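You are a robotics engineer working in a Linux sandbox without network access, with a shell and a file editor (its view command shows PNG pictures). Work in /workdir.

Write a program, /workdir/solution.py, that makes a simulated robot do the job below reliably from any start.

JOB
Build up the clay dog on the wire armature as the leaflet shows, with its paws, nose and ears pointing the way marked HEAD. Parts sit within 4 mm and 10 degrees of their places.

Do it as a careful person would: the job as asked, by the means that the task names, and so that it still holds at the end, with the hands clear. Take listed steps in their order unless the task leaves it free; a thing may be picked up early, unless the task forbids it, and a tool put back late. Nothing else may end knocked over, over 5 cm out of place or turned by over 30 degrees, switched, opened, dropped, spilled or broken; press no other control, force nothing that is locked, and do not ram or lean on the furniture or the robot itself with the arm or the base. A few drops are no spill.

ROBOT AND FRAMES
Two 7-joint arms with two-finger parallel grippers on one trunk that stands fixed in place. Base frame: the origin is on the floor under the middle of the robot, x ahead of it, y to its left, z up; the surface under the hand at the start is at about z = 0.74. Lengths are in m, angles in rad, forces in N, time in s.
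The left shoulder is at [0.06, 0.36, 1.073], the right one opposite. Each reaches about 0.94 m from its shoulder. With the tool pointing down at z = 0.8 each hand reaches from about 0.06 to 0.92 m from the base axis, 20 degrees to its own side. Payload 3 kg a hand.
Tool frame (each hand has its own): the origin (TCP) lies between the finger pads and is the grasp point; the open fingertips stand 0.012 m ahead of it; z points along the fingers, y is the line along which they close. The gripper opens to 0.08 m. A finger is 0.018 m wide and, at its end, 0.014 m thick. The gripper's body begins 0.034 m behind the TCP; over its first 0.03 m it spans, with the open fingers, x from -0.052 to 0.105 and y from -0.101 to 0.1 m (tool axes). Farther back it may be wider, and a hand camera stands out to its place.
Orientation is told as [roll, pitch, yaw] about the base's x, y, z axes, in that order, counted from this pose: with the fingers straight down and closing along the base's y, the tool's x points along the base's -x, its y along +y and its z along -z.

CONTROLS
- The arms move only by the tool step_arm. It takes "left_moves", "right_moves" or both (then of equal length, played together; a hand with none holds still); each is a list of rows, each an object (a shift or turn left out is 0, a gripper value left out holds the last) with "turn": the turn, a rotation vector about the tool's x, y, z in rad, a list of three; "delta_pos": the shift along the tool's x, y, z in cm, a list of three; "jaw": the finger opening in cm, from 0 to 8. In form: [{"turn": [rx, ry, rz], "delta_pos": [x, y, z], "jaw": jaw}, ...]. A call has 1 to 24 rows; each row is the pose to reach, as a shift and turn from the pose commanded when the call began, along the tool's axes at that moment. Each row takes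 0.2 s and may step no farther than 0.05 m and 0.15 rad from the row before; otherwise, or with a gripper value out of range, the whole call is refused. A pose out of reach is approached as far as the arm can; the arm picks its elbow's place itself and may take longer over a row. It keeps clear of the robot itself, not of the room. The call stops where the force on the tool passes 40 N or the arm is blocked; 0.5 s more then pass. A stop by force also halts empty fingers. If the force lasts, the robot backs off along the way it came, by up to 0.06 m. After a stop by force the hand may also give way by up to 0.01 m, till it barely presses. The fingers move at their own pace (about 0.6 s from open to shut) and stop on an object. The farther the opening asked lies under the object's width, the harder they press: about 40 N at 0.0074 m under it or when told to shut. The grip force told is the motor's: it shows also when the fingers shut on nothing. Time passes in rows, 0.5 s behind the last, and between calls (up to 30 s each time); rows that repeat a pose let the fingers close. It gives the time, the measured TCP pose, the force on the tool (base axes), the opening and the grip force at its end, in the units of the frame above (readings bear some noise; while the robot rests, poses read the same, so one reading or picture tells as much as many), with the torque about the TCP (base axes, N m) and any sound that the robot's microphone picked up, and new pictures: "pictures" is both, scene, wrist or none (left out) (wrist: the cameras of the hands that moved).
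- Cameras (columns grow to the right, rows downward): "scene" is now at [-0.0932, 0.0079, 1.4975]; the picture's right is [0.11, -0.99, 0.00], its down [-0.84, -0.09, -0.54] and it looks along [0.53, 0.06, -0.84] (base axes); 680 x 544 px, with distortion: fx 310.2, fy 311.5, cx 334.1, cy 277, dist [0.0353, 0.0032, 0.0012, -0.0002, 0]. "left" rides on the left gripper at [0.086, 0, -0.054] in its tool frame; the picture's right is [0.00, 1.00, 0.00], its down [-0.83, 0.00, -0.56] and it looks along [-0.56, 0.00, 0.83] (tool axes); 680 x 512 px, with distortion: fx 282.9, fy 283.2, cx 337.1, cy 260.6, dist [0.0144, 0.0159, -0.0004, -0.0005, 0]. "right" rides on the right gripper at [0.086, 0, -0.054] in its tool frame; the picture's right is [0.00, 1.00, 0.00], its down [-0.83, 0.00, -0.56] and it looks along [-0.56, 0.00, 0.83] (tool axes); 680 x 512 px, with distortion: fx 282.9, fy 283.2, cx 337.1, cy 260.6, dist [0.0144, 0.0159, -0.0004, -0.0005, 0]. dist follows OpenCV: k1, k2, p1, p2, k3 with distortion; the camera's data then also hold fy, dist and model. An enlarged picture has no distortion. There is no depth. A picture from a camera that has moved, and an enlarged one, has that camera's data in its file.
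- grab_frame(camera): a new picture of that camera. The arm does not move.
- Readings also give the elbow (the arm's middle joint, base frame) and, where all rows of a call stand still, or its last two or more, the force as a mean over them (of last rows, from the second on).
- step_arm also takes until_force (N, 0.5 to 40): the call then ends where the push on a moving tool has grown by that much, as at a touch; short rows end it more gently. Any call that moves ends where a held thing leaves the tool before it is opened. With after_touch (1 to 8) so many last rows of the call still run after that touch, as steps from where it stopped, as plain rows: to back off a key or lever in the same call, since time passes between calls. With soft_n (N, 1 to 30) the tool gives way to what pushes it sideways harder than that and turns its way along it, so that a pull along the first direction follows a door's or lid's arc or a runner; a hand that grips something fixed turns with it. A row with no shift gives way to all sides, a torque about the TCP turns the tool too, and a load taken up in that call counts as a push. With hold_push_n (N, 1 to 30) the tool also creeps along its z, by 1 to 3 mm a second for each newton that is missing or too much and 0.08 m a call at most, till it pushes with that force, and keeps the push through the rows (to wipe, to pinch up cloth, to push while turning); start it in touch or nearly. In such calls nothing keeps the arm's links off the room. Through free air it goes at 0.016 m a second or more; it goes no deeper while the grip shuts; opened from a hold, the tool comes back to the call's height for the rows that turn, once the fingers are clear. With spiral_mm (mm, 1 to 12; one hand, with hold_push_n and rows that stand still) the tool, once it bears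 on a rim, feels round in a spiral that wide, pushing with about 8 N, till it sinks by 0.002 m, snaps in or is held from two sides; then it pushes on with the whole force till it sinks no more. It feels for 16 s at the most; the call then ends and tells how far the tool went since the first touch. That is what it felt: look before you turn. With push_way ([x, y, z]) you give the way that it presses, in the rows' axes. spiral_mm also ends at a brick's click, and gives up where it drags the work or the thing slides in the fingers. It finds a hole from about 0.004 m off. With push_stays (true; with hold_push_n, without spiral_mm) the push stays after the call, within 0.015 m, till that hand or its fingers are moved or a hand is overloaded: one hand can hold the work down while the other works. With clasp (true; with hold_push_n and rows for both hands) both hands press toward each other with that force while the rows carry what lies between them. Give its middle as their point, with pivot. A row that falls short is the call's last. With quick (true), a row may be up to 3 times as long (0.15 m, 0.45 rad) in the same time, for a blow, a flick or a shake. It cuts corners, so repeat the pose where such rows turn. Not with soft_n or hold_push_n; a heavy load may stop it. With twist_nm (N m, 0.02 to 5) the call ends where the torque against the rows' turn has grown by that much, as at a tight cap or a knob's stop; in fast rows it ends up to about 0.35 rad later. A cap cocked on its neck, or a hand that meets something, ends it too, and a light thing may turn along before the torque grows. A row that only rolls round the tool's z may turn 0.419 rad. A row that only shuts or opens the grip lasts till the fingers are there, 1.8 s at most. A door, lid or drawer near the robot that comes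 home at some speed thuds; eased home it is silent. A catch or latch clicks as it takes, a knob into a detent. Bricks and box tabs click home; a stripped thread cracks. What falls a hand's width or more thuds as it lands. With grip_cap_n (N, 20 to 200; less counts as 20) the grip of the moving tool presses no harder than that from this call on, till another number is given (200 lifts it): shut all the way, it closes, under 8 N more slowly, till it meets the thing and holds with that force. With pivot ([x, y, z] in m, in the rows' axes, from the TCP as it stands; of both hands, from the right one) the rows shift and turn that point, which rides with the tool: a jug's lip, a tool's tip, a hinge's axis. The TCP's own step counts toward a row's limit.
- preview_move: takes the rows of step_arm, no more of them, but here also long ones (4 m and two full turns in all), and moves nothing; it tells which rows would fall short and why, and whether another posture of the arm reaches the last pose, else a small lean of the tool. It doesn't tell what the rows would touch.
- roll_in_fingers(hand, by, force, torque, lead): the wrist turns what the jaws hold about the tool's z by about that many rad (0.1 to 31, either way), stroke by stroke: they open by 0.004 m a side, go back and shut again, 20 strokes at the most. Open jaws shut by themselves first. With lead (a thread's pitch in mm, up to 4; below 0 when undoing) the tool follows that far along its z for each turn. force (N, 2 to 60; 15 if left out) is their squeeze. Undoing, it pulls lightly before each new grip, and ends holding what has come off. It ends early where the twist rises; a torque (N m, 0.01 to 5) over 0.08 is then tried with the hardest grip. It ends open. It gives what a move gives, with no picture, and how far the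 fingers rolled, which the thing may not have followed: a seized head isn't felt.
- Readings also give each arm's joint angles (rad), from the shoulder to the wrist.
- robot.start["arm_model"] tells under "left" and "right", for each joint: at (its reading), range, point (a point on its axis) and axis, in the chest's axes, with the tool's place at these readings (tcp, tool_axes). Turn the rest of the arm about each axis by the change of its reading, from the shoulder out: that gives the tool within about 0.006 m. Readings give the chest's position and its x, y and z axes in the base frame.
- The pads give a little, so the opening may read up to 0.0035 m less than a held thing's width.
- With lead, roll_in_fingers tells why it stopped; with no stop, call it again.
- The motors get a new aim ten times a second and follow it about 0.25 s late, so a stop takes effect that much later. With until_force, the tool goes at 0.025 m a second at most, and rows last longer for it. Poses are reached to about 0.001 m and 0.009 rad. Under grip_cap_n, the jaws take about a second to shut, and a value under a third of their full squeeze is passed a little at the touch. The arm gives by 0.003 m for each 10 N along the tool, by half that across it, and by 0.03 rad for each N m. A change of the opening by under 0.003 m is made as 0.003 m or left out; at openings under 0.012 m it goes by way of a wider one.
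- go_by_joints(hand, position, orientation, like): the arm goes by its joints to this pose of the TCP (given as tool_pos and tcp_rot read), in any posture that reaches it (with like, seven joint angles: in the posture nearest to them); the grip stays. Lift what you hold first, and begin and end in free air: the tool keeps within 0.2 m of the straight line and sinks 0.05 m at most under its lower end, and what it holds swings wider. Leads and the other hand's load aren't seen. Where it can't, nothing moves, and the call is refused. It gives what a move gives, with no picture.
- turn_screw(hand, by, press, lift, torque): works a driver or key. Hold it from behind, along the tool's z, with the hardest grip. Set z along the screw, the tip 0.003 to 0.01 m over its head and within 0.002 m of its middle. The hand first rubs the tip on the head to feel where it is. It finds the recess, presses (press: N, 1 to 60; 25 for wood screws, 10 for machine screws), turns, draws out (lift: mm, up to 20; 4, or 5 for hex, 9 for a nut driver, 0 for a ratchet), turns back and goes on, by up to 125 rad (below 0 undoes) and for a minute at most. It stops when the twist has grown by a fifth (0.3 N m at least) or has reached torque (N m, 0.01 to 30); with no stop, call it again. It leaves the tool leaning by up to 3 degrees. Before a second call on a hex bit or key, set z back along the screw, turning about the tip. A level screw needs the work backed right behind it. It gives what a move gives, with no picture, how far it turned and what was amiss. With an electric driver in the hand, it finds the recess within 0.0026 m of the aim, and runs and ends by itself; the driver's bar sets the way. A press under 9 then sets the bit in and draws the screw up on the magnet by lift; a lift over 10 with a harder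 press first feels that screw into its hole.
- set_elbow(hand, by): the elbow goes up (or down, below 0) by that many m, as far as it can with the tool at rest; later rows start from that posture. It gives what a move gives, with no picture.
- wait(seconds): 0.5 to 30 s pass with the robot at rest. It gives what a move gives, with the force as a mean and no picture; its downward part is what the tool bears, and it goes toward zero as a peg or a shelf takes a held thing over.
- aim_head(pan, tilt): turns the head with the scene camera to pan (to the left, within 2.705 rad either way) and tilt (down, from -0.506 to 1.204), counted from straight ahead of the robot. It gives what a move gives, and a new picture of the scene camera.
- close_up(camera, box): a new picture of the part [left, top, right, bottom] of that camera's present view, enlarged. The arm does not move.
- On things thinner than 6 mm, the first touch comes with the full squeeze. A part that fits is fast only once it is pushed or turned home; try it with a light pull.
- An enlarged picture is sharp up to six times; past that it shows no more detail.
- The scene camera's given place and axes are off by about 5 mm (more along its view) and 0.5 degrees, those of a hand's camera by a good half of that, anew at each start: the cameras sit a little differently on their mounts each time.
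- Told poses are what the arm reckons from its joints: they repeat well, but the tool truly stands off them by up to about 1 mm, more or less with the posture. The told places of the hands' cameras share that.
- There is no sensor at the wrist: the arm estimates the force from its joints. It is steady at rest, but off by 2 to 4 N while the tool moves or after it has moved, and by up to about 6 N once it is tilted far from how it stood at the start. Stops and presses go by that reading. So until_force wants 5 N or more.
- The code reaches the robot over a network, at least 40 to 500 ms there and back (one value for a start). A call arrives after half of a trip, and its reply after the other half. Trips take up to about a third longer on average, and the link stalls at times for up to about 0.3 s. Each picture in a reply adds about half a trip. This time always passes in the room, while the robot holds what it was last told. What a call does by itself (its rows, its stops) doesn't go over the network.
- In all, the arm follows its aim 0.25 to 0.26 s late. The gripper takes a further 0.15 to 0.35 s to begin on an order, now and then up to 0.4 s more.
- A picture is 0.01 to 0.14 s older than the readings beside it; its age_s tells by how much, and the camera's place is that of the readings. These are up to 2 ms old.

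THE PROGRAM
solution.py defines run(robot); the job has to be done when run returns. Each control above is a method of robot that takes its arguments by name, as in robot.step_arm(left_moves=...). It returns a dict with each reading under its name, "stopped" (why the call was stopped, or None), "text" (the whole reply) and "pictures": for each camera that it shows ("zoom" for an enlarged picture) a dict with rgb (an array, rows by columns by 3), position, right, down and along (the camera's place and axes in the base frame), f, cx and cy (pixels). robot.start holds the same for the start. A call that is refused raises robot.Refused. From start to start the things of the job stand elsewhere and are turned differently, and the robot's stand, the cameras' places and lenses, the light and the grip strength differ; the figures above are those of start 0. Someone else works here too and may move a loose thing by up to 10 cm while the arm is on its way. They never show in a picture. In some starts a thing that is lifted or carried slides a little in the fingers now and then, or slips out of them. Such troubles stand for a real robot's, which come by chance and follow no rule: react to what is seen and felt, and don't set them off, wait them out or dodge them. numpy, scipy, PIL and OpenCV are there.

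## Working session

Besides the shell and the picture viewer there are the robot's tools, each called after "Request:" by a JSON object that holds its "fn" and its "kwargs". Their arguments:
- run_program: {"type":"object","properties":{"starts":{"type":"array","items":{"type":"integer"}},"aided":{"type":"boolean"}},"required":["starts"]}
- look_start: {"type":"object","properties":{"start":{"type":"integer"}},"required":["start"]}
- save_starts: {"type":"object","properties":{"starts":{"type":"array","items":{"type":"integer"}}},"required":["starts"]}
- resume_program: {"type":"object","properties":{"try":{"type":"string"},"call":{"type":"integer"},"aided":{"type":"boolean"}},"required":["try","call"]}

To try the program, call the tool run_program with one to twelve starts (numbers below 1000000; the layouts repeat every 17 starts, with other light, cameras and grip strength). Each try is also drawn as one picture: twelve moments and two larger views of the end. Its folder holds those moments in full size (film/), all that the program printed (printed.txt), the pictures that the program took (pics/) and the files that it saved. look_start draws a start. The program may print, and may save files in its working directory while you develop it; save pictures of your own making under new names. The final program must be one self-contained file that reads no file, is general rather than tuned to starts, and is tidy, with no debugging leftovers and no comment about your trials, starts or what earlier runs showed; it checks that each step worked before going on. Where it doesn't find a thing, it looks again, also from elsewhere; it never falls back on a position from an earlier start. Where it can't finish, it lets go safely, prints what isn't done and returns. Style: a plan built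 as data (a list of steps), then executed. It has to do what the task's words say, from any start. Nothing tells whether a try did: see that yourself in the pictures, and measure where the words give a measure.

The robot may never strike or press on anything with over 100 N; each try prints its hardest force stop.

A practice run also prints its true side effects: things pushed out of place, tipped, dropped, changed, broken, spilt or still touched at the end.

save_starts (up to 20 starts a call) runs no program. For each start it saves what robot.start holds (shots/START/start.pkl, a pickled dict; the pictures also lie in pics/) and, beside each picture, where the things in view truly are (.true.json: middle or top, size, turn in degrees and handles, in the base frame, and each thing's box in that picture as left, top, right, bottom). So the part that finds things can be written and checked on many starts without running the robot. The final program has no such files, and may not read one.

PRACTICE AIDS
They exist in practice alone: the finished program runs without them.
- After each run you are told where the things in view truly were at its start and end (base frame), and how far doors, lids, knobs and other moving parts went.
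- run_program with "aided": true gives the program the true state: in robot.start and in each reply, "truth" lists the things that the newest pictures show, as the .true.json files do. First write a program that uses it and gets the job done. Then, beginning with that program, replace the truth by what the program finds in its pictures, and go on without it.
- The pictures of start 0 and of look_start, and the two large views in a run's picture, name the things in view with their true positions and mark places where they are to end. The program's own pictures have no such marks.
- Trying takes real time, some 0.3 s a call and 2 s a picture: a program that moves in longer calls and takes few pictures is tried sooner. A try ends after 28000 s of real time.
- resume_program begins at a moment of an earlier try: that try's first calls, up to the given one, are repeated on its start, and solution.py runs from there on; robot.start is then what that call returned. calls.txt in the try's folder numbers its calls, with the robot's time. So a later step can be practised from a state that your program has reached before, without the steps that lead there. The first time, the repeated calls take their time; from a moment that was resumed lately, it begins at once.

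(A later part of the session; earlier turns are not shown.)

```bash
cd /workdir; cat src/k_plan.py
```

```text
# ------------------------------------------------------------------------------------ choosing grips

Move = namedtuple("Move", "cost grip width opening start goal hand joints", defaults=[None, None])
# Records of a grip that has failed and of a detour by way of the table; "up" is the side of the part that was up.
Fault = namedtuple("Fault", "up axes cost")
Detour = namedtuple("Detour", "up shape low")


def hand_skin(boxes, spacing):
    """Rows of: a point on the hand, the normal there, and the way that it moves as the fingers open."""
    rows = []
    for low, high, finger in boxes:
        lines = [np.linspace(start, end, int((end - start) / spacing) + 2) for start, end in zip(low, high)]
        for axis in range(3):
            for side, level in ((-1, low[axis]), (1, high[axis])):
                face = grid(*lines[:axis], [level], *lines[axis + 1:]).reshape(-1, 3)
                rows.append(np.c_[face, np.tile([*side * np.eye(3)[axis], 0, finger / 2, 0], (len(face), 1))])
    return np.vstack(rows)


FINGER_SKIN, BODY_SKIN = hand_skin(HAND[:4], 0.004), hand_skin(HAND[4:], 0.009)
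TWIST = 0.15
ROUGH_SKIN = np.vstack([FINGER_SKIN[::5], BODY_SKIN[::11]])
TOOL_AXES = np.concatenate([
    (turn_z(np.radians(np.arange(0, 360, step)))[:, None] @ turn([np.radians(roll), 0, 0])
     @ turn(np.outer(np.radians(np.arange(0, 360, 15)), [0, 1, 0])) @ POINTING_DOWN).reshape(-1, 3, 3)
    for roll, step in [(0, 7.5)] + [(side * roll, 15) for roll in range(15, 90, 15) for side in (-1, 1)]])


@lru_cache(maxsize=4000)
def contacts(shape, index):
    """The best grips on a part with these tool axes: tool poses in its frame, widths and costs.

    A grip is good if the part gets no narrower between the pads when it slides or twists."""
    axes = TOOL_AXES[index]
    (x, y, z), normals = ((shape.skin - shape.centre) @ axes).T, shape.normals @ axes
    across, along = np.arange(x.min() - 0.006, x.max() + 0.006, 0.003), z.min() + np.arange(-0.012, 0.035, 0.003)
    pad_middles, means, overhang, cover = grid(across, along + 0.002), [], [], 0
    for side in (1, -1):
        on = side * normals[:, 1] > -0.1
        in_line, ahead = np.abs(x[on] - across[:, None]) < 0.009, z[on, None] - along
        weights = in_line * np.exp(side * y[on] / 0.0005)
        twisted = np.exp(side * TWIST * circle(6) @ [x, z] / 0.0005)
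        values = np.vstack([np.ones(len(x)), side * y, x, z, x ** 2 + z ** 2, *normals.T[::2], twisted])[:, on]
        on_pad = (np.abs(ahead - 0.002) < 0.01).astype(float)
        sums = np.stack([weights @ (value[:, None] * on_pad) for value in values], 2)
        cover = cover + in_line * np.abs(normals[on, 1]) @ on_pad / 250
        means.append(sums[..., 1:] / (sums[..., :1] + 1e-90))
        overhang.append(0.0005 * np.log((weights @ (ahead < -0.008) + 1e-90) / (sums[..., 0] + 1e-90)))
    means = np.array(means)
    depth, spot = means[..., 0], means[..., 1:3]
    width = (depth.sum(0) + 0.001).clip(0.001)
    slope = np.linalg.norm(means[..., 4:6], axis=-1).max(0)
    twist = (TWIST / 2 - 0.0005 * np.log(means[..., 6:] + 1e-90).sum(0).min(-1) / width / TWIST).clip(0, 1)
    near, far = ((width - cv2.erode(width, disc(cells))) / (0.006 * cells) for cells in (1, 2))
    wedge = np.maximum(near, np.linalg.norm(means[..., 4:6].mean(0), axis=-1))
    patch = np.sqrt(np.abs(means[..., 3] - (spot ** 2).sum(-1))).mean(0)
    off_pad = np.abs(spot.mean(0) - pad_middles).max(-1) / 0.0095
    lever = np.linalg.norm(spot.mean(0), axis=-1)
    cost = (slope / 0.17) ** 3 + (twist / 0.125) ** 3 + np.minimum((wedge / 0.16) ** 3, 22 * wedge) + 12 * far ** 2
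    cost += 2 * np.exp(-patch / 0.004) + 1.5 * off_pad ** 4 + 2.5 * (1 - np.minimum(cover, 1)) ** 2
    cost += 1.2e6 * shape.volume * lever + 150 * (width - 0.058).clip(0)
    usable = (slope < 0.5) & (twist < 0.3) & (off_pad < 0.9) & (width > 0.008) & (width < 0.072)
    usable &= np.max(overhang, 0) < 0.002
    points = np.dstack([pad_middles[..., 0], (depth[0] - depth[1]) / 2, pad_middles[..., 1] - 0.002])[usable]
    return points @ axes.T + shape.centre, width[usable], cost[usable]


def alike(first, second):
    """Whether two grips put the fingers and the hand in much the same place."""
    return all(np.linalg.norm(apply(first, skin[:, :3]) - apply(second, skin[:, :3]), axis=1).max() < most
               for skin, most in ((FINGER_SKIN, 0.0045), (BODY_SKIN, 0.015)))


def swung(first, second):
    """Whether two grips are turned far against each other."""
    return np.linalg.norm(turn_vector(first[:3, :3].T @ second[:3, :3])) > 0.35


def loosened(move, grip):
    """Whether a held part has swung, or has slid to where the pads no longer hold it surely."""
    axes, change = move.grip[:3, :3], inverse(move.grip) @ grip
    points, _, costs = contacts(move.start.shape, int((TOOL_AXES * axes).sum((1, 2)).argmax()))
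    near = np.linalg.norm((points - grip[:3, 3]) @ axes[:, ::2], axis=1) < 0.0022
    slid = np.linalg.norm(change[[0, 2], 3]) > 0.0025 and not (costs[near] < SURE).any()
    return slid or swung(move.grip, grip)


class Place:
    """A pose of a part among other things, to which the hand comes straight down.

    Where the hand cannot come low enough, the part may be let go up to "drop" above that pose. At a seat,
    the wire or peg enters when the part is still "entry" above it. Tool poses like the shunned ones,
    which the hand has failed to reach, are avoided."""

    MARGINS = {0.0045: 0, 0.003: 0.7, 0.0015: 2.2}
    low = False

    def __init__(self, shape, frame, relief, shunned=(), drop=0.0, entry=0.0):
        self.shape, self.frame, self.relief, self.drop, self.entry = shape, frame, relief, drop, entry
        self.shunned = [tool[:3, :3] for tool in shunned
                        if np.linalg.norm(tool[:3, 3] - apply(frame, shape.centre)) < shape.radius + 0.02]

    @property
    def faults(self):
        """The grips that have failed on such a part, lying as it does here."""
        return [fault for fault in self.shape.faults if fault.up @ self.frame[2, :3] > 0.95]

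    @property
    def choosy(self):
        """Whether so few grips have failed that a doubtful one is still worth taking anew."""
        return len(self.faults) < 3

    def distrust(self, axes):
        """The cost of grips like those that have failed. The surer a grip, the likelier that it was chance."""
        return sum(cost / 2.5 * (np.abs(axes[..., 1] @ other[:, 1]) + axes[..., 2] @ other[:, 2] > 1.9)
                   for _, other, cost in self.faults)

    @cached_property
    def own(self):
        skin = apply(self.frame, self.shape.skin)
        return Relief.level(0, [skin[:, :2].min(0).round(3) - 0.01, skin[:, :2].max(0) + 0.01]).plus(skin)

    def awkwardness(self, axes):
        """The cost of the hand's lean here, for tool axes in the part's frame. Atop the dog it may lie level."""
        axes = self.frame[:3, :3] @ axes
        _, roll, upright = axes[:, 2].T
        cost = 2.5 * (1 + upright) + 12 * roll ** 2
        for other in self.shunned:
            cost += 4 * ((axes * other).sum((1, 2)) > 2.85)
        flattest = 0.05 if self.entry and self.frame[2, 3] > 0.98 else -0.47
        return np.where((upright < flattest) & (np.abs(roll) < 0.43), cost, np.inf)

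    def covered(self):
        """Whether something lies on the part."""
        skin = apply(self.frame, self.shape.skin)
        return (self.relief.at(skin) > np.maximum(skin[:, 2] + 0.004, MAT_TOP + 0.01)).mean() > 0.05

    def lift(self, relief, skin, axes, points, openings):
        """How much higher the hand would have to be for its skin to clear the relief by 2 mm."""
        rotation = self.frame[:3, :3] @ axes
        skin = skin[skin[:, 3:6] @ rotation[2] < -0.01]
        spots = apply(self.frame, points)[:, None] + skin[:, :3] @ rotation.T
        spots += openings[:, None, None] * (skin[:, 6:] @ rotation.T)
        return ((relief.at(spots) - spots[..., 2]).max(1) + 0.002).clip(0)

    def judge(self, axes, points, widths, drop):
        """For grips with the same tool axes: their cost here, the opening needed and the drop."""
        result = np.tile([np.inf, 0, 0], (len(points), 1))
        needed = np.maximum(self.lift(self.relief.widened(0.0015), FINGER_SKIN, axes, points, widths),
                            self.lift(self.relief.widened(0.006), BODY_SKIN, axes, points, widths))
        live = (needed <= drop) & (self.lift(self.own.widened(0.003), BODY_SKIN, axes, points, widths) == 0)
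        for margin, penalty in self.MARGINS.items():
            for extra in (0.003, 0.011):
                chosen = np.flatnonzero(live & (result[:, 0] > penalty + 250 * needed))
                openings = np.minimum(widths[chosen] + 2 * margin + extra, FULL_OPEN)
                fingers = (FINGER_SKIN, axes, points[chosen], openings)
                drops = np.maximum(needed[chosen], self.lift(self.relief.widened(margin), *fingers))
                costs = penalty + 250 * drops
                better = (drops <= drop) & (costs < result[chosen, 0])
                better &= self.lift(self.own.widened(margin), *fingers) == 0
                result[chosen[better]] = np.c_[costs, openings, drops][better]
        return result.T

    def postures(self, arm, grips):
        """For each grip the posture at travel height from which the arm comes down, and the cost."""
        tools = self.frame @ grips
        clear, top = np.swapaxes(way_up(arm, tools), 0, 1)
        joints, strain = arm.best(tools)
        joints, rising = arm.follow(joints, [clear, top], 0.1)
        strain = np.max([strain, rising, arm.follow(joints, [clear, tools], 0.005, self.relief)[1]], 0)
        return joints, np.where(strain < 4.5, 0.5 * strain, np.inf)

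    def adapted(self, change):
        """This place as a goal for a part that has moved in the fingers by that change."""
        return self


class Nearby(Place):
    """A place close to where a part lies, with another side of it up. On its way there the part stays low."""

    low = True

    def __init__(self, start, up, spot):
        rotation = righting(start.frame[:3, :3] @ up) @ start.frame[:3, :3]
        super().__init__(start.shape, start.shape.resting(rotation, spot), start.relief, drop=0.003)
        self.start, self.up, self.spot = start, up, spot

    def adapted(self, change):
        return Nearby(Place(self.shape, self.start.frame @ change, self.relief), self.up, self.spot)

    @cached_property
    def way(self):
        """The poses through which the part passes, from above where it lies to above here."""
        about = pose(position=self.shape.centre)
        first, last = self.start.frame @ about, self.frame @ about
        frames = np.vstack([first[None], between(first, last, 0.03, 0.35)]) @ inverse(about)
        skins = apply(frames, self.shape.skin[::5])
        return raised(frames, (self.relief.widened(0.006).at(skins) - skins[..., 2]).max() + 0.025)

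    def postures(self, arm, grips):
        first, last = (np.swapaxes(way_up(arm, place.frame @ grips), 0, 1) for place in (self.start, self))
        way = np.concatenate([first[:1], self.way[:, None] @ grips, [self.frame @ grips], last])
        joints, strain = arm.follow(self.start.postures(arm, grips)[0], way, 0.005, self.relief)
        hands = apply(way.reshape(-1, 4, 4), BODY_SKIN[::3, :3]).reshape(len(way), len(grips), -1, 3)
        strain[(self.relief.widened(0.006).at(hands) > hands[..., 2]).any((0, 2))] = np.inf
        return joints, np.where(strain < 4.5, 0.5 * strain, np.inf)


class Anywhere(Place):
    """A way of lying on a bare table, at a spot that is still to be chosen."""

    BARE = Relief.level(TABLE)

    def __init__(self, shape, rotation, drop):
        super().__init__(shape, shape.resting(rotation, np.r_[AREA.mean(0), TABLE]), self.BARE, drop=drop)

    def postures(self, arm, grips):
        return np.zeros((len(grips), 7)), np.zeros(len(grips))


def find_move(arms, start, goal, limit):
    """The cheapest move of a part from one place to the other; None if none costs less than the limit."""
    leans = start.awkwardness(TOOL_AXES) + start.distrust(TOOL_AXES) + goal.awkwardness(TOOL_AXES)
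    best = None
    for batch in np.array_split(np.argsort(leans), len(leans) // 120):
        moves = []
        for index in batch[leans[batch] + 2 < limit]:
            axes, (points, widths, costs) = TOOL_AXES[index], contacts(start.shape, index)
            costs = costs + leans[index]
            least = costs.copy()
            for place, drop in ((goal, goal.drop), (start, 0)):
                drops = place.lift(place.relief.widened(0.0015), ROUGH_SKIN, axes, points, widths)
                least += np.where(drops <= drop, 250 * drops, np.inf)
            kept = np.argsort(least)[:min(20, (least + 1 < limit).sum())]
            if len(kept):
                points, widths = points[kept], widths[kept]
                here, openings, _ = start.judge(axes, points, widths, 0)
                costs = costs[kept] + here + goal.judge(axes, points, widths, goal.drop)[0]
                pick = costs.argmin()
                if costs[pick] + 0.5 < limit:
                    moves.append(Move(costs[pick], pose(axes, points[pick]), widths[pick], openings[pick], start, goal))
        for hand, arm in arms.items() if moves else ():
            grips = np.array([move.grip for move in moves])
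            joints, costs = start.postures(arm, grips)
            costs += goal.postures(arm, grips)[1] + [move.cost for move in moves]
            pick = costs.argmin()
            if costs[pick] < limit:
                limit, best = costs[pick], moves[pick]._replace(cost=costs[pick], hand=hand, joints=joints[pick])
    return best


def cheapest_move(arms, starts, goals, limit):
    best = None
    for start, goal in product(starts, goals):
        best = find_move(arms, start, goal, best.cost if best else limit) or best
    return best


def best_spot(arms, first, onward, goals, spots, limit):
    """Where and which way round to set a part down, for a move like the first one and then like the onward one.

    "goals" gives the goals of that onward move for each place."""
    start, rest, shape = first.start, first.goal.frame[:3, :3], first.start.shape
    best, least = None, np.inf
    for index, spot in enumerate(sorted(spots, key=lambda spot: SIDE[first.hand] * spot[1] < -0.2)):
        for angle in heading(start.frame @ pose(rest.T)) + (np.array([0, 2, 1, 3]) + index / 2) * np.pi / 2:
            stage = Place(shape, shape.resting(turn_z(angle) @ rest, spot), start.relief, drop=first.goal.drop)
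            move = find_move(arms, start, stage, min(limit, first.cost + least))
            excess = move.cost - first.cost if move else np.inf
            if move and onward:
                second = cheapest_move(arms, [stage], goals(stage), min(limit, onward.cost + least - excess))
                excess += second.cost - onward.cost if second else np.inf
            if excess < least:
                best, least = move, excess
            if least < 1.5 + 0.5 * index:
                return best
    return best


def find_staging(arms, start, goals, spots, limit, depth=1, detours=(), rests=None):
    """A move that sets a part down on a free spot, such that one of the goals can be reached after it
    is set down at most "depth" times. Without goals any way of lying will do.

    A way of lying costs extra if it is wobbly, or if earlier detours have led to it more than once."""
    shape, trials = start.shape, {}
    for rest, firmness in rests or shape.rests:
        repeats = sum(detour.shape is shape and detour.up @ rest[2] > 0.98 for detour in detours)
        trials[Anywhere(shape, rest, min(0.02 * firmness, 0.012))] = max(1 / firmness - 4, 0) + 8 * max(repeats - 1, 0)
    firsts = {trial: find_move(arms, start, trial, limit - extra) for trial, extra in trials.items()}
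    for remaining in range(depth, 0, -1):
        onward = {trial: cheapest_move(arms, [trial], goals, limit) for trial, extra in trials.items()
                  if firsts[trial] or remaining > 1 and not extra}
        ways = {trial: firsts[trial].cost + trials[trial] + (move.cost if move else 0)
                for trial, move in onward.items() if firsts[trial] and (move or not goals)}
        for trial in sorted(ways, key=ways.get)[:3]:
            move = best_spot(arms, firsts[trial], onward[trial], lambda stage: goals, spots, limit)
            if move:
                return move
        goals = [trial for trial, move in onward.items() if move]
        trials = {trial: extra for trial, extra in trials.items() if trial not in goals}
        if not goals:
            break
    return None


def find_tipping(arms, start, spots, limit, detours):
    """A move that lays a part on a side next to the one on which it lies, to settle as it will."""
    sides = righting(circle(12) @ start.frame[:2, :3])
    return find_staging(arms, start, [], spots, limit, 1, detours, [(side, 0.25) for side in sides])


def first_move(arms, start, goals, limit):
    return next(filter(None, (find_move(arms, start, goal, limit) for goal in goals)), None)


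def find_shift(arms, scene, start):
    """A low move that takes a part to a roomier spot near by, if it can rest there much as it does."""
    shape, up = start.shape, start.frame[2, :3]
    goals = [Nearby(start, up, spot) for spot in scene.free_spots(start, near=True)
             if np.linalg.norm((spot - apply(start.frame, shape.centre))[:2]) > 0.025]
    return first_move(arms, start, goals, RISKIEST) if any(rest[2] @ up > 0.9 for rest, _ in shape.rests) else None


def better_sides(start):
    """The sides to turn up on a part: its top if it lies, any flank if it is upside down.

    A part that stands firmly may be let go leaning."""
    up = start.frame[2, :3]
    if up[2] < -0.7:
        return circle(12) @ start.frame[:2, :3]
    lean = max([firmness - 0.2 for rest, firmness in start.shape.rests if rest[2, 2] > 0.9] + [0])
    return [np.cos(lean) * UP + np.sin(lean) * unit(up * [1, 1, 0])] if up[2] < 0.7 else []


def find_easing(arms, scene, start, tries):
    """A move toward a sure grip that risks no long fall: it stays low, or it has a sure grip itself.

    A part is turned over where it lies, unless that costs far more than on a bare table. Then it is first
    taken to a better spot, as is a part that is hemmed in. With each try, less will do."""
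    shape, sides = start.shape, better_sides(start)

    def goals(place):
        spots = scene.free_spots(place, near=True)[:4 if place is start else 1]
        return [Nearby(place, side, spot) for spot in spots for side in sides]
    same = Anywhere(shape, start.frame[:3, :3], 0.005)
    first = find_move(arms, start, same, SURE + tries)
    shift = None if first else find_shift(arms, scene, start)
    onward = cheapest_move(arms, [same], [Anywhere(shape, righting(side), 0.003) for side in sides], RISKIEST)
    for limit in (min(onward.cost + 6 + 2 * tries, RISKIEST), RISKIEST) if onward else ():
        move = first_move(arms, start, goals(start), limit) or shift
        move = move or first and best_spot(arms, first, onward, goals, scene.free_spots(start), limit)
        if move:
            return move
    return shift
```

```bash
cd /workdir; cat src/m_robot.py; cat src/z_dev.py; cat dev/final.py; cat dev/wrap.py
```

```text
# ------------------------------------------------------------------------------------------ motion

class Trouble(Exception):
    """An attempt has failed in a way that another attempt may mend."""


class Unfinished(Exception):
    """The job cannot be carried on."""


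class Body:
    """Moves the arms and takes pictures."""

    def __init__(self, robot):
        self.robot, self.reading = robot, robot.start
        self.arms = {hand: Arm(robot.start, hand) for hand in SIDE}
        self.cameras = {hand: Camera(robot.start["pictures"][hand]) for hand in SIDE}
        self.parked = set()

    def tool(self, hand):
        rotation = Rotation.from_euler("xyz", self.reading[hand + "_tcp_rot"]).as_matrix()
        return pose(rotation @ POINTING_DOWN, self.reading[hand + "_tool_pos"])

    def opening(self, hand):
        return self.reading[hand + "_grip_width"]

    def holds(self, hand):
        return self.opening(hand) > 0.004 and self.reading[hand + "_grip_force"] > 5

    def joints(self, hand):
        return np.array(self.reading[hand + "_joint angles"])

    def wait(self, seconds=0.5):
        self.reading = self.robot.wait(seconds=seconds)

    def slide(self, hand, *goals, step=0.04, jaw=None, **options):
        """Moves in straight lines through the goals. Gives the reason for a stop, or None."""
        self.parked.discard(hand)
        corners = (self.tool(hand),) + goals
        way = np.concatenate([between(start, goal, step) for start, goal in zip(corners, goals)])
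        for first in range(0, len(way), 22):
            rows = [{"turn": turn_vector(row[:3, :3]).tolist(), "delta_pos": (100 * row[:3, 3]).tolist()}
                    for row in inverse(self.tool(hand)) @ way[first:first + 22]]
            if jaw is not None:
                rows[0]["jaw"] = 100 * float(min(jaw, FULL_OPEN))
            self.reading = self.robot.step_arm(**{hand + "_moves": rows}, **options)
            if self.reading["stopped"]:
                return self.reading["stopped"]
        return None

    def reach(self, hand, *goals, **options):
        """Slides through the goals, and makes sure that the last one is reached."""
        for way in (goals, goals[-1:]):
            stopped = self.slide(hand, *way, **options)
            miss = inverse(goals[-1]) @ self.tool(hand)
            if stopped:
                break
            if np.linalg.norm(miss[:3, 3]) < 0.002 and np.linalg.norm(turn_vector(miss[:3, :3])) < 0.02:
                return
        raise Trouble(f"the {hand} hand did not get there: {stopped or 'out of reach'}")

    def come_down(self, hand, joints, tool, height, **options):
        """Goes by way of a posture at travel height to that height over a pose."""
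        self.travel(hand, joints)
        clear, goal = way_up(self.arms[hand], tool[None])[0, 0], raised(tool, height)
        self.reach(hand, *([clear] if clear[2, 3] > goal[2, 3] else []), goal, **options)

    def set_jaw(self, hand, opening):
        row = {"jaw": 100 * float(min(opening, FULL_OPEN))}
        self.reading = self.robot.step_arm(**{hand + "_moves": [row]}, grip_cap_n=GRIP_FORCE)
        self.wait()

    def rise(self, hand):
        """Goes straight up until the hand is clear of all that stands on the table."""
        tool = self.tool(hand)
        if tool[2, 3] < TRAVEL - 0.03:
            return self.slide(hand, *way_up(self.arms[hand], tool[None])[0])
        return None

    def swing(self, hand, joints):
        """Goes by the joints to a posture at travel height, if need be by way of easier ones."""
        self.parked.discard(hand)
        arm = self.arms[hand]
        home = arm.best(pose(facing(0), [[0.5, 0.3 * SIDE[hand], TRAVEL + 0.05]]))[0][0]
        stops = [np.r_[home[:6], end[6]] for end in (self.joints(hand), joints)]
        routes = [joints], [home, joints], stops + [(stops[1] + joints) / 2, joints]

        def overreach(route):
            return arm.overreach(np.linspace([self.joints(hand)] + route[:-1], route, 12).reshape(-1, 7)).max() // 0.01
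        for route in sorted(routes, key=overreach):
            try:
                for stop in route:
                    goal = arm.forward(stop[None])[0][0]
                    angles = Rotation.from_matrix(goal[:3, :3] @ POINTING_DOWN).as_euler("xyz")
                    self.reading = self.robot.go_by_joints(hand=hand, position=goal[:3, 3].tolist(),
                                                           orientation=angles.tolist(), like=stop.tolist())
                    if self.reading["stopped"]:
                        raise Trouble(f"the {hand} arm was stopped on its way: {self.reading['stopped']}")
                return
            except self.robot.Refused:
                continue
        raise Trouble(f"the {hand} arm found no way")

    def park(self, hand):
        if hand not in self.parked:
            self.rise(hand)
            self.swing(hand, self.arms[hand].parked)
            self.parked.add(hand)

    def travel(self, hand, joints):
        """Takes one arm to a posture at travel height, with the other out of the way."""
        self.rise(hand)
        self.park(OTHER[hand])
        self.swing(hand, joints)

    def picture(self, hand, target, radius, fingers=False):
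        """An enlarged picture of a ball around the target; the fingers are left out unless asked for."""
        camera, tool = self.cameras[hand], self.tool(hand)
        box = camera.box(apply(inverse(tool), target), radius, fingers)
        shot = self.robot.close_up(camera=hand, box=box)["pictures"]["zoom"]
        return Picture(shot, camera, (tool, self.opening(hand)) if fingers else None)

    def viewpoints(self, target, count, relief, elevations=(42, 55, 75)):
        """Hands and postures at travel height that see the target from directions far apart."""
        options = []
        for hand, arm in self.arms.items():
            tools, ways = [], []
            for elevation in np.radians(elevations):
                for azimuth in np.radians(np.arange(0, 360, 30)):
                    axes = facing(azimuth, max(np.radians(52) - elevation, 0))
                    offset = axes @ CAMERA_AT
                    way = np.array([np.cos(azimuth), np.sin(azimuth), -np.tan(elevation)])
                    eye = target + way * (TRAVEL + offset[2] - target[2]) / way[2]
                    within = 0.2 < (eye - offset)[0] < 0.78 and abs(eye[1]) < 0.66
                    if within and not (relief and relief.hides(target, eye)):
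                        tools.append(pose(axes, eye - offset))
                        ways.append(unit(way))
            if tools:
                joints, strain = arm.best(np.array(tools))
                strain[arm.cramped(joints)] = np.inf
                options += [(hand, *option) for option in zip(joints, strain, ways) if option[1] < 4]
        chosen = []
        while options and len(chosen) < count:
            def merit(option):
                hand, _, strain, way = option
                apart = min([np.linalg.norm(way - other[3]) for other in chosen], default=1)
                new_hand = bool(chosen) and all(hand != other[0] for other in chosen)
                return apart + 0.5 * way[2] - 0.06 * strain - 0.12 * new_hand
            chosen.append(options.pop(int(np.argmax([merit(option) for option in options]))))
        return [(hand, joints) for hand, joints, _, _ in chosen]

    def look(self, targets, radius, count, relief=None, **options):
        """Pictures of each target from several sides, taken along a short round."""
        views = [(*view, target) for target in targets
                 for view in self.viewpoints(target, count, relief, **options)]
        pictures = []
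        while views:
            effort = [np.abs(joints - self.joints(hand)).max() + 9 * (hand in self.parked)
                      for hand, joints, _ in views]
            hand, joints, target = views.pop(int(np.argmin(effort)))
            try:
                self.travel(hand, joints)
            except Trouble:
                continue
            self.wait()
            pictures.append(self.picture(hand, target, radius))
        return pictures


def way_up(arm, tools):
    """For each tool pose the corners of its way to travel height: straight up, then over to the top."""
    clear = raised(tools, np.maximum(1.1 - tools[:, 2, 3], 0.02))
    return np.stack([clear, arm.above(tools)], 1)


def note(*args): pass
def six(a, b): return np.r_[np.degrees(turn_vector((inverse(a) @ b)[:3, :3])), (inverse(a) @ b)[:3, 3] * 1e3].round(1).tolist()
import re,subprocess
subprocess.run(['python3','/workdir/dev/build.py'])
s=open('/workdir/dev/dog.py').read()
s=s[:s.index('\n\ndef note(')].rstrip('\n')+'\n'
s=''.join(l for l in s.splitlines(True) if not re.match(r'\s*note\(',l))
open('/workdir/dev/clean.py','w').write(s)
for i,l in enumerate(s.split('\n'),1):
    if len(l)>120: print(i,len(l),l)
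print(len(s.split('\n')),'lines')
"""dev only: runs dog.py with logging, recording and state snapshots"""
import sys,os,time,pickle,copy,traceback,resource,importlib
os.environ['OMP_NUM_THREADS']=os.environ['OPENBLAS_NUM_THREADS']='1'
import dog
from dog import *
cv2.setNumThreads(1)
np.set_printoptions(precision=1,suppress=True,linewidth=200)
def slim(r):
    r=dict(r); r['pictures']={k:{a:b for a,b in p.items() if a!='rgb'} for k,p in (r.get('pictures') or {}).items()}; return r
class Rec:
    def __init__(s,rb):
        s.rb=rb; s.start=rb.start; s.Refused=rb.Refused; s.f=open('rec.pkl','wb'); s.n=0; s.t=0; s.put(('start',{},slim(rb.start)))
    def put(s,x): pickle.dump(x,s.f); s.f.flush()
    def __getattr__(s,name):
        def call(**kw):
            s.n+=1
            try: r=getattr(s.rb,name)(**kw)
            except s.rb.Refused as e: s.put((name,kw,str(e))); dog.note('  refused',name,str(e)[:100]); raise
            s.t=r.get('time_s',s.t); s.put((name,kw,slim(r)))
            if r.get('stopped') or 'thud' in r['text']: dog.note('  STOP',name,str(r.get('stopped'))[:110],'THUD' if 'thud' in r['text'] else '')
            return r
        return call
def desc(m):
    out=''
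    for pl in (m.start,m.goal):
        R=pl.frame[:3,:3]@m.grip[:3,:3]; c,o,d=pl.judge(m.grip[:3,:3],m.grip[None,:3,3],np.array([m.width]),pl.drop)[:,0]
        out+=' | (%.3f %.3f) up%3.0f tilt%+3.0f roll%+3.0f az%4.0f c%.1f drop%.0f'%(*pl.frame[:2,3],np.degrees(np.arccos(pl.frame[2,2].clip(-1,1))),np.degrees(np.arctan2(R[2,0],-R[2,2])),np.degrees(np.arcsin(R[2,1])),np.degrees(np.arctan2(-R[0,1],R[1,1])),c,d*1e3)
    return '%.1f %s w%.0f'%(m.cost,m.hand[0],m.width*1e3)+out
def freeze(B):
    S=B.scene; f=lambda L:[(p.shape.name,p.frame,p.match) for p in L]
    d={k:v for k,v in S.__dict__.items() if k not in('shapes','loose','built','ground')}
    return dict(d=d,loose=f(S.loose),built=f(S.built),cams=copy.deepcopy(B.body.cameras),arms=B.body.arms,offsets=dict(B.offsets),shunned=list(B.shunned))
def thaw(z,ground,B=None,shapes={}):
    if not shapes: shapes.update({n:Shape(n) for n in MODELS})
    if B is None: B=Builder.__new__(Builder); B.body=Body.__new__(Body)
    B.shapes=shapes; S=Scene.__new__(Scene); S.troubled=[]; S.__dict__.update(z['d']); S.shapes=shapes; S.ground=Relief(ground)
    S.loose,S.built=[[Part(shapes[n],F,m) for n,F,m in z[k]] for k in('loose','built')]
    B.scene=S; B.body.cameras=z['cams']; B.body.arms=z['arms']; [setattr(a,'side',SIDE[h]) for h,a in z['arms'].items()]; B.offsets=z['offsets']; B.shunned=z['shunned']; return B
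def read(name):
    L=[]
    with open(name,'rb') as f:
        while True:
            try: L.append(pickle.load(f))
            except Exception: return L
def state(run,call):
    L=[z for z in read(run+'/states.pkl') if z[0]<=call]; return L[-1],np.load(run+'/ground.npz')['g']
def main(robot,resume=None,until=None):
    r=Rec(robot); log=open('log.txt','w'); t0=time.time()
    def note(*a):
        if a[0]=='ATTEMPT': snap(*a[1:]); a=(a[0],a[2].part)
        print('%d %.0fs c%.0f'%(r.n,r.t,time.process_time()),*[desc(x) if isinstance(x,Move) else x for x in a],file=log,flush=True)
    dog.note=note
    import builtins
    def pr(*a): note('PRINT',*a); builtins.print(r.n,*a)
    dog.print=pr
    sf=open('states.pkl','wb')
    def snap(B,step):
        if not os.path.exists('ground.npz'): np.savez_compressed('ground.npz',g=B.scene.ground.heights); note('armature',six(pose(turn_z(np.pi/2)),B.scene.armature),{h:v*1e3 for h,v in B.offsets.items()},len(B.scene.loose))
        pickle.dump((r.n,step.part,freeze(B)),sf); sf.flush()
        if step.part==until: raise Unfinished('dev stop')
    prep=Builder.prepare
    def prepare(B,step):
        if step is PLAN[0]: snap(B,step)
        prep(B,step)
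    Builder.prepare=prepare
    if resume:
        (n,part,z),g=state(*resume)
        def init(B,rb):
            B.body=Body.__new__(Body); B.body.robot=rb; B.body.reading=rb.wait(seconds=.5); B.body.parked=set(); thaw(z,g,B)
        Builder.__init__=init; Builder.map_table=lambda B:None; Builder.prepare=lambda B,s:None
        k=[s.part for s in PLAN].index(part); build=Builder.build
        Builder.build=lambda B,step:build(B,step) if PLAN.index(step)>=k else None
    try: dog.run(r)
    except Exception: note(traceback.format_exc()); print(traceback.format_exc()[-900:])
    print('calls',r.n,'sim %.0f cpu %.0f real %.0f rss %d'%(r.t,time.process_time(),time.time()-t0,resource.getrusage(0).ru_maxrss/1e3))

def relief_image(S,centre=None,half=.2,zoom=2):
    H=S.relief().widened(.001).heights
    im=cv2.applyColorMap((np.sqrt((H-.739)/.36).clip(0,1)*255).astype(np.uint8),cv2.COLORMAP_TURBO)
    cv2.polylines(im,[((S.edge[:,0]-AREA[0])*1000)[:,::-1].astype(np.int32)],True,(255,255,255),1)
    im[S.ground.cells(S.strays)]=255
    if centre is not None:
        im=np.pad(im,((300,300),(300,300),(0,0))); i,j=((np.array(centre)[:2]-AREA[0])*1000+300).astype(int); h=int(half*1000); im=im[i-h:i+h,j-h:j+h]
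    return cv2.resize(im[::-1,::-1],None,fx=zoom,fy=zoom,interpolation=cv2.INTER_NEAREST if zoom>=1 else cv2.INTER_AREA)
```

```bash
cd /workdir; cat src/p_build.py
```

```text
# -------------------------------------------------------------------------------------------- work

def failure(move, reason):
    """Notes that the grip of a move has failed. Gives the trouble to raise."""
    move.start.shape.faults.append(Fault(move.start.frame[2, :3], move.grip[:3, :3], move.cost))
    return Trouble(reason)


class Builder:
    """Carries out the steps of the plan."""

    ATTEMPTS = 16
    SEARCH = np.c_[np.vstack([[0, 0], 0.002 * circle(6)]), np.zeros(7)]

    def __init__(self, robot):
        self.body = Body(robot)
        self.shapes = {name: Shape(name) for name in MODELS}
        self.scene = None
        self.offsets = {hand: np.zeros(3) for hand in SIDE}
        self.shunned = []

    # Looking.

    def overview(self, **options):
        rows = [[np.array([x, y, MAT_TOP]) for y in (-0.4, -0.14, 0.14, 0.4)] for x in (0.34, 0.64, 0.88)]
        return self.body.look(rows[0] + rows[1], 0.24, 4, **options) + self.body.look(rows[2], 0.24, 1, **options)

    def map_table(self):
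        for elevations in ((42, 55, 75), (48, 65, 85)):
            pictures = self.overview(elevations=elevations)
            for camera in self.body.cameras.values():
                camera.learn_colour([picture for picture in pictures if picture.camera is camera] or pictures)
            armature = find_armature(pictures)
            if armature is not None:
                break
        else:
            raise Unfinished("the armature was not found")
        self.scene = Scene(pictures, armature, self.shapes)
        near = {hand: self.near_views(hand) for hand in SIDE}
        self.scene.armature = fit_armature(pictures + sum(near.values(), []), armature, (0.004, 0.002, 0.002))[0]
        for hand, views in near.items():
            self.offsets[hand] = sum(picture.shift for picture in views) / (len(views) + 1) * np.array([1, 1, 0])
        self.scene.survey(pictures, AREA[0] + 0.03, AREA[1] - 0.03)

    def near_views(self, hand):
        """Pictures of the armature from close by, which also show by how much this arm errs there."""
        body, relief = self.body, self.scene.relief()
        place = Place(None, raised(self.scene.armature, 0.06), relief)
        axes = facing(np.arange(6) * np.pi / 3 + np.pi / 6)
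        views = pose(axes, axes @ (-0.24 * CAMERA_AXES[:, 2] - CAMERA_AT))
        pictures = []
        for view, joints, cost in zip(views, *place.postures(body.arms[hand], views)):
            blocked = place.lift(relief.widened(0.015), BODY_SKIN, view[:3, :3], view[None, :3, 3], np.zeros(1))
            if cost < 2 and not blocked:
                with suppress(Trouble):
                    body.come_down(hand, joints, place.frame @ view, 0)
                    body.wait()
                    pictures.append(body.picture(hand, place.frame[:3, 3], 0.11))
        return pictures

    def look_around(self, spot, reach, views=5):
        pictures = self.body.look([spot], reach + 0.025, views, self.scene.relief())
        self.scene.survey(pictures, spot[:2] - reach, spot[:2] + reach, spot if reach < 0.1 else None)
        return pictures

    def find(self, name):
        """The loose parts of that name, seen from close by. If one is not where it was, the search widens."""
        known = partial(self.scene.called, name)
        expected = sum(len(step.seats) for step in PLAN if step.part == name)
        expected -= sum(part.shape.name == name for part in self.scene.built)
        for search in range(4):
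            spots, found = [part.centre for part in known()], []
            for spot in spots:
                pictures = self.look_around(spot, 0.06)
                for part in known():
                    if np.abs(part.centre - spot)[:2].max() < 0.06:
                        views = best_views(pictures, part.skin)
                        found.append(best_fit(part.shape, views, spun(part.shape, part.frame)))
                        self.scene.loose[self.scene.loose.index(part)] = found[-1]
            found = [part for part in known() if part in found]
            if len(found) >= expected or found and search >= 2:
                return found
            if search == 0 and spots:
                for spot in spots:
                    self.look_around(spot, 0.15, 6)
            if search < 3 and (search or len(known()) < expected):
                pictures = self.overview(elevations=np.array([42, 55, 75]) + 4 * search)
                self.scene.survey(pictures, AREA[0] + 0.03, AREA[1] - 0.03)
                for lump in lumps(self.scene.strays)[-3:]:
                    if len(lump) > 30 and len(known()) < expected:
                        self.look_around(lump.mean(0), 0.06, 6)
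        raise Unfinished(f"the {name} was not found")

    def measure(self, move, grip):
        """Shows the held part to the other hand's camera from three sides. Gives the true grip."""
        body, hand, other, shape = self.body, move.hand, OTHER[move.hand], move.start.shape
        x, y = self.scene.armature[:2, 3]
        spot = np.array([np.clip(x + 0.03, 0.5, 0.64), 0.5 * y + SIDE[hand] * 0.29, SHOW_HEIGHT])
        shown = body.arms[hand].best(pose(facing(0), [spot]))[0][0]
        axes = facing(SIDE[hand] * np.pi / 2, np.radians(60))
        stand = pose(axes, [spot - 0.02 * UP - axes @ (0.235 * CAMERA_AXES[:, 2] + CAMERA_AT)])
        postures = [np.r_[shown[:6], roll] for roll in (-2.9, -0.8, 1.3)]
        postures = postures if body.joints(hand)[6] < -0.8 else postures[::-1]
        body.travel(hand, postures[0])
        body.swing(other, body.arms[other].best(stand)[0][0])
        pictures = []
        for posture in postures:
            if pictures:
                body.swing(hand, posture)
            pictures.append(self.held_picture(move, grip, other))
        part = fit_held(shape, pictures, grip, spun(shape, inverse(grip)))
        note("measure", shape.name, six(inverse(grip), part.frame), round(part.match, 2))
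        if part.match < 0.35:
            raise Trouble(f"the {shape.name} is not seen in the fingers")
        return inverse(part.frame)

    def glance(self, move):
        """The grip as the holding hand's own camera shows it: as meant if in doubt, None if plainly amiss."""
        picture = self.held_picture(move, move.grip, move.hand)
        part = fit_held(move.start.shape, [picture], move.grip, [inverse(move.grip)])
        note("glance", part.shape.name, six(inverse(move.grip), part.frame), round(part.match, 2))
        return inverse(part.frame) if part.match > 0.6 else move.grip if part.match > 0.25 else None

    def held_picture(self, move, grip, camera):
        """A picture of the held part, taken with the camera of either hand."""
        body, hand, shape = self.body, move.hand, move.start.shape
        body.wait()
        if not body.holds(hand):
            raise Trouble(f"the {shape.name} slipped")
        tool = body.tool(hand)
        picture = body.picture(camera, apply(tool @ inverse(grip), shape.centre), shape.radius + 0.015, camera == hand)
        picture.holder, picture.screen = tool, (tool, body.opening(hand))
        return picture

    def inspect(self, step, frame):
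        """Where a part is that has been let go at this pose on the armature; None if it is not there."""
        scene, shape = self.scene, self.shapes[step.part]
        centre = apply(frame, shape.centre)
        pictures = self.body.look([centre], shape.radius + 0.02, 6, scene.relief(), elevations=(24, 33, 42, 55, 75))
        for picture in pictures:
            scene.mark_blind(picture, centre)
        turned = frame @ pose(turn_z(np.radians([0, -15, 15, -35, 35])))
        part = best_fit(shape, pictures, turned, reaches=(0.003, 0.002, 0.0015, 0.001, 0.001),
                        spread=(0.005, 0.005, 0.2, 0.0015, 0.0015, 0.0015), on_clay=True)
        note("inspect", shape.name, six(frame, part.frame), round(part.match, 2))
        return part if part.match > 0.3 and np.mean([is_there(part, picture) for picture in pictures]) > 0.4 else None

    # Choosing.

    def seats(self, step):
        """The seats of a step that are still empty. Those on another part's pegs follow that part."""
        base = self.scene.armature
        if step.on:
            carrier = next(part for part in self.scene.built if part.shape.name == step.on)
            meant = np.array(next(other for other in PLAN if other.part == step.on).seats[0]) / 1000
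            base = carrier.frame @ pose(position=-meant)
        angle = np.clip(self.scene.askew(base), -0.05, 0.05)
        axes = turn_z(angle) @ self.scene.armature[:3, :3]
        return [pose(axes, spot) for spot in apply(base, np.array(step.seats) / 1000)
                if not any(part.shape.name == step.part and np.linalg.norm(part.frame[:3, 3] - spot) < 0.01
                           for part in self.scene.built)]

    def moves(self, step, parts, detours):
        """Yields the next move as each way of finding one gives it, or None, from the safest to the riskiest.

        Of a pair, one that does not stand upright goes first, while both seats are still free. The more
        detours by way of the table have been made, the more leeway is given."""
        scene, arms, shape = self.scene, self.body.arms, self.shapes[step.part]
        starts = [Place(shape, part.frame, scene.relief(part), self.shunned) for part in parts]
        starts = [start for start in starts if not start.covered()]
        lying = [start for start in starts if start.frame[2, 2] < 0.7]
        relief, entry = scene.relief(), step.peg_top / 1000 - step.seats[0][2] / 1000

        def seats(drop, angles=(0,)):
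            return [Place(shape, seat @ pose(turn_z(angle)), relief, self.shunned, min(drop, entry / 3), entry)
                    for angle in np.radians(angles) for seat in self.seats(step)]
        leeways = LEEWAYS[min(sum(not detour.low and detour.shape is shape for detour in detours) // 3, 2):]
        for group in filter(None, [lying, starts]):
            yield cheapest_move(arms, group, seats(LEEWAYS[0][1]), SURE)
            for start in group if len(detours) < 9 else ():
                yield find_easing(arms, scene, start, len(detours))
            for limit, drop, depth in leeways:
                if limit > RISKIEST:
                    yield from map(self.aside, scene.neighbours(group, 0.04))
                goals = seats(drop)
                yield cheapest_move(arms, group, goals, limit + 2 * bool(detours))
                for start in group:
                    yield find_staging(arms, start, goals, scene.free_spots(start), limit, depth, detours)
                for goal in seats(drop, [40, -40, 80, -80, 120, -120, 160, -160] * step.spins):
                    yield cheapest_move(arms, group, [goal], limit)
        for start in lying:
            yield find_tipping(arms, start, scene.free_spots(start), LEEWAYS[-1][0], detours)
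        for other in scene.neighbours(parts, 0.07):
            yield self.aside(other, 16)

    def choose(self, step, parts, detours):
        for move in filter(None, self.moves(step, parts, detours)):
            return move
        raise Trouble(f"no grip was found on the {step.part}")

    def aside(self, part, limit=None):
        """A move that takes a loose part to a free spot: with a sure grip, or low, or else within a cost limit."""
        start = Place(part.shape, part.frame, self.scene.relief(part), self.shunned)
        if start.covered():
            return None
        staging = partial(find_staging, self.body.arms, start, [], self.scene.free_spots(start))
        return staging(SURE) or find_shift(self.body.arms, self.scene, start) or limit and staging(limit)

    def hemmed_in(self, step):
        """The loose parts of a step that will be hard to take once the dog stands in the way."""
        scene, arms, shape = self.scene, self.body.arms, self.shapes[step.part]
        dog = scene.ground.plus(apply(scene.armature, dog_skin(self.shapes, PLAN[:PLAN.index(step) + 1])))
        parts = []
        for part in scene.called(step.part):
            away = Anywhere(shape, part.frame[:3, :3], 0.005)
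            now = find_move(arms, Place(shape, part.frame, scene.ground), away, 14)
            if now and not find_move(arms, Place(shape, part.frame, dog), away, now.cost + 5):
                parts.append(part)
        return parts

    # Handling.

    def aim(self, hand, tool):
        return pose(position=-self.offsets[hand]) @ tool

    @contextmanager
    def trying(self, tool):
        """Remembers a tool pose as one to avoid if trouble arises with it, and so the spot under it."""
        try:
            yield tool
        except Trouble:
            self.shunned.append(tool)
            self.scene.troubled.append(tool[:3, 3])
            raise

    def grasp(self, move):
        body, hand, shape = self.body, move.hand, move.start.shape
        part = Part(shape, move.start.frame)
        with self.trying(self.aim(hand, part.frame @ move.grip)) as tool:
            body.come_down(hand, move.joints, tool, 0.1, jaw=move.opening)
            picture = body.picture(hand, part.centre, shape.radius + 0.02, fingers=True)
            self.scene.mark_blind(picture)
            if not is_there(part, picture):
                raise Trouble(f"the {shape.name} is no longer where it was")
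            body.reach(hand, raised(tool, 0.015), until_force=8)
            body.reach(hand, tool, step=0.004, until_force=8)
        body.set_jaw(hand, 0)
        note("grasp", round(1e3 * move.width, 1), round(1e3 * body.opening(hand), 1), six(tool, body.tool(hand)))

    def arrival(self, move, grip):
        """The goal, grip, posture, opening and drop with which to deliver a part that is held like that.

        If the hand has no room for the true grip, it arrives as planned: at a seat only if the two are alike."""
        body, hand, planned = self.body, move.hand, move.grip
        options = [(move.goal.adapted(planned @ inverse(grip)), grip, body.opening(hand) + 0.001, grip)]
        if alike(planned, grip):
            options.append((move.goal, planned, move.width, grip))
        elif not move.goal.entry and not swung(planned, grip):
            options.append((move.goal, planned, move.width, planned))
        for goal, judged, width, used in options:
            cost, opening, drop = goal.judge(judged[:3, :3], judged[None, :3, 3], np.array([width]),
                                             goal.drop + 0.003)[:, 0]
            joints, strain = goal.postures(body.arms[hand], judged[None])
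            if cost + strain[0] < np.inf:
                note(" arrival", judged is grip, used is grip)
                return goal, used, joints[0], opening, drop
        raise failure(move, f"the {move.start.shape.name} sits badly in the fingers")

    def lower(self, move, grip):
        """Lowers the held part to its goal, feeling for the wire or peg if there is one."""
        body, hand, entry = self.body, move.hand, move.goal.entry
        goal, grip, joints, opening, drop = self.arrival(move, grip)
        hover = max(entry, drop) + 0.004 if entry else 0.016
        with self.trying(self.aim(hand, goal.frame @ grip)) as tool:
            if goal.low:
                body.reach(hand, *self.aim(hand, goal.way @ grip), step=0.015)
            else:
                body.come_down(hand, joints, tool, hover + 0.016)
            for shift in self.SEARCH:
                line = pose(position=shift) @ tool
                body.reach(hand, raised(line, hover), step=0.01)
                note(" hover", six(raised(line, hover), body.tool(hand)))
                body.slide(hand, raised(line, max(entry - 0.009, drop - 0.001)), step=0.002, until_force=7)
                height = body.tool(hand)[2, 3] - tool[2, 3]
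                note(" peck", round(1e3 * (entry - height), 1), body.reading[hand + "_wrist_force"])
                if not body.holds(hand):
                    raise Trouble(f"the {goal.shape.name} slipped")
                if not entry or height < entry - 0.004:
                    break
                body.reach(hand, raised(body.tool(hand), 0.004), step=0.01)
            else:
                return False
            for slack in (0.001, 0.01, 0.01, 0.01) if entry else (0.005,):
                if body.tool(hand)[2, 3] > tool[2, 3] + drop + slack:
                    body.slide(hand, raised(line, drop - 0.001), step=0.005, until_force=10 if entry else 7)
                    note(" down", round(1e3 * drop), six(raised(line, drop - 0.001), body.tool(hand)))
        self.let_go(hand, opening)
        return True

    def let_go(self, hand, opening):
        self.body.set_jaw(hand, opening)
        self.body.slide(hand, raised(self.body.tool(hand), 0.03), step=0.01)
        self.body.rise(hand)

    def put_back(self, move):
        """Sets a part that is still in the fingers down where it was taken."""
        body, hand = self.body, move.hand
        if body.holds(hand):
            tool = self.aim(hand, move.start.frame @ move.grip)
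            with suppress(Trouble):
                if move.goal.low:
                    body.reach(hand, self.aim(hand, move.goal.way[0] @ move.grip), step=0.015)
                else:
                    body.come_down(hand, move.joints, tool, 0.06)
                body.slide(hand, tool, step=0.004, until_force=6)
        self.let_go(hand, move.opening + 0.004)

    def secure(self, move, grip):
        """Gives the grip to go on with, unless it is better to set the part back and take it anew."""
        if move.start.choosy and (grip is None or loosened(move, grip) and not move.goal.low):
            raise failure(move, f"the {move.start.shape.name} has shifted in the fingers")
        return move.grip if grip is None else grip

    def carry(self, move):
        """Takes a part that is in the fingers to its goal; if that fails, back to where it was."""
        body, hand = self.body, move.hand
        try:
            body.slide(hand, raised(body.tool(hand), 0.03), step=0.015)
            grip = self.secure(move, self.glance(move))
            if not move.goal.low:
                body.rise(hand)
                grip = self.secure(move, self.glance(move))
            for _ in range(3):
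                if move.goal.entry:
                    grip = self.secure(move, self.measure(move, grip))
                if self.lower(move, grip):
                    return
            raise Trouble(f"the {move.start.shape.name} does not go on")
        except (Trouble, body.robot.Refused):
            self.put_back(move)
            raise

    def straighten(self, step, part):
        """Turns a part on its wire or peg until it points the right way. Gives where it is then."""
        scene = self.scene
        for _ in range(7):
            error = scene.askew(part.frame)
            if abs(error) < np.radians(4):
                break
            start, goal = (Place(part.shape, part.frame @ pose(turn_z(angle)), scene.relief(), self.shunned)
                           for angle in (0, np.clip(-error, -1, 1)))
            move = find_move(self.body.arms, start, goal, 20)
            if move is None:
                break
            with suppress(Trouble):
                self.grasp(move)
                self.body.slide(move.hand, self.aim(move.hand, goal.frame @ move.grip), until_force=10)
            self.let_go(move.hand, move.opening)
            part = self.inspect(step, goal.frame) or part
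        return part

    def perform(self, step, move):
        """Makes a move, and notes where the part is afterwards."""
        scene, shape, frame = self.scene, move.goal.shape, move.goal.frame
        note("move", shape.name, "seat" if move.goal.entry else "stage", move)
        self.grasp(move)
        if not (-0.0025 if move.start.choosy else -0.005) < self.body.opening(move.hand) - move.width < 0.004:
            self.let_go(move.hand, move.opening)
            raise failure(move, f"the fingers missed the {shape.name}")
        try:
            self.carry(move)
        except Trouble:
            if not (move.goal.entry and self.inspect(step, frame)):
                raise
        scene.loose = [part for part in scene.loose if part.frame is not move.start.frame]
        if not move.goal.entry:
            scene.loose.append(Part(shape, frame))
            return
        part = self.inspect(step, frame)
        if part is None:
            raise Trouble(f"the {shape.name} is not seen on its seat")
        part = self.straighten(step, part)
        if scene.crooked(part) and self.take_off(step, part):
            raise Trouble(f"the {shape.name} could not be turned straight")
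        scene.built.append(part)

    def take_off(self, step, part):
        """Lifts a part off its wire or peg again and sets it down on the table. Tells whether it is off."""
        move = self.aside(part, 16)
        if move:
            with suppress(Trouble):
                self.perform(step, move)
        return bool(move) and not self.inspect(step, part.frame)

    def prepare(self, step):
        """Moves the parts of a step out of any nook that the growing dog would close."""
        for _ in range(3):
            if not self.hemmed_in(step):
                return
            self.find(step.part)
            for move in filter(None, (self.aside(part, 16) for part in self.hemmed_in(step))):
                with suppress(Trouble):
                    self.perform(step, move)

    def build(self, step):
        """Fills the seats of a step."""
        detours = []
        for _ in range(self.ATTEMPTS * len(step.seats)):
            try:
                note("ATTEMPT", self, step)
                move = self.choose(step, self.find(step.part), detours)
                self.perform(step, move)
                detour = Detour(move.goal.frame[2, :3], move.goal.shape, move.goal.low)
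                detours = [] if move.goal.entry else detours + [detour]
            except Trouble as trouble:
                print(f"Trying again, as {trouble}.")
            if not self.seats(step):
                return
        raise Unfinished(f"the {step.part} could not be put on")

    def withdraw(self):
        for hand in SIDE:
            with suppress(Trouble):
                self.body.rise(hand)
        for hand in SIDE:
            with suppress(Trouble):
                self.body.park(hand)


def run(robot):
    builder, steps = Builder(robot), list(PLAN)
    try:
        builder.withdraw()
        builder.map_table()
        for step in steps:
            builder.prepare(step)
        while steps:
            builder.build(steps[0])
            steps.pop(0)
        crooked = [part.shape.name for part in builder.scene.built if builder.scene.crooked(part)]
        print(f"All parts are on, but not turned straight: {', '.join(crooked)}." if crooked else "The dog is built.")
    except (Unfinished, robot.Refused) as reason:
        print(f"Stopped, as {reason}. Not done: {', '.join(step.part for step in steps)}.")
    builder.withdraw()
```

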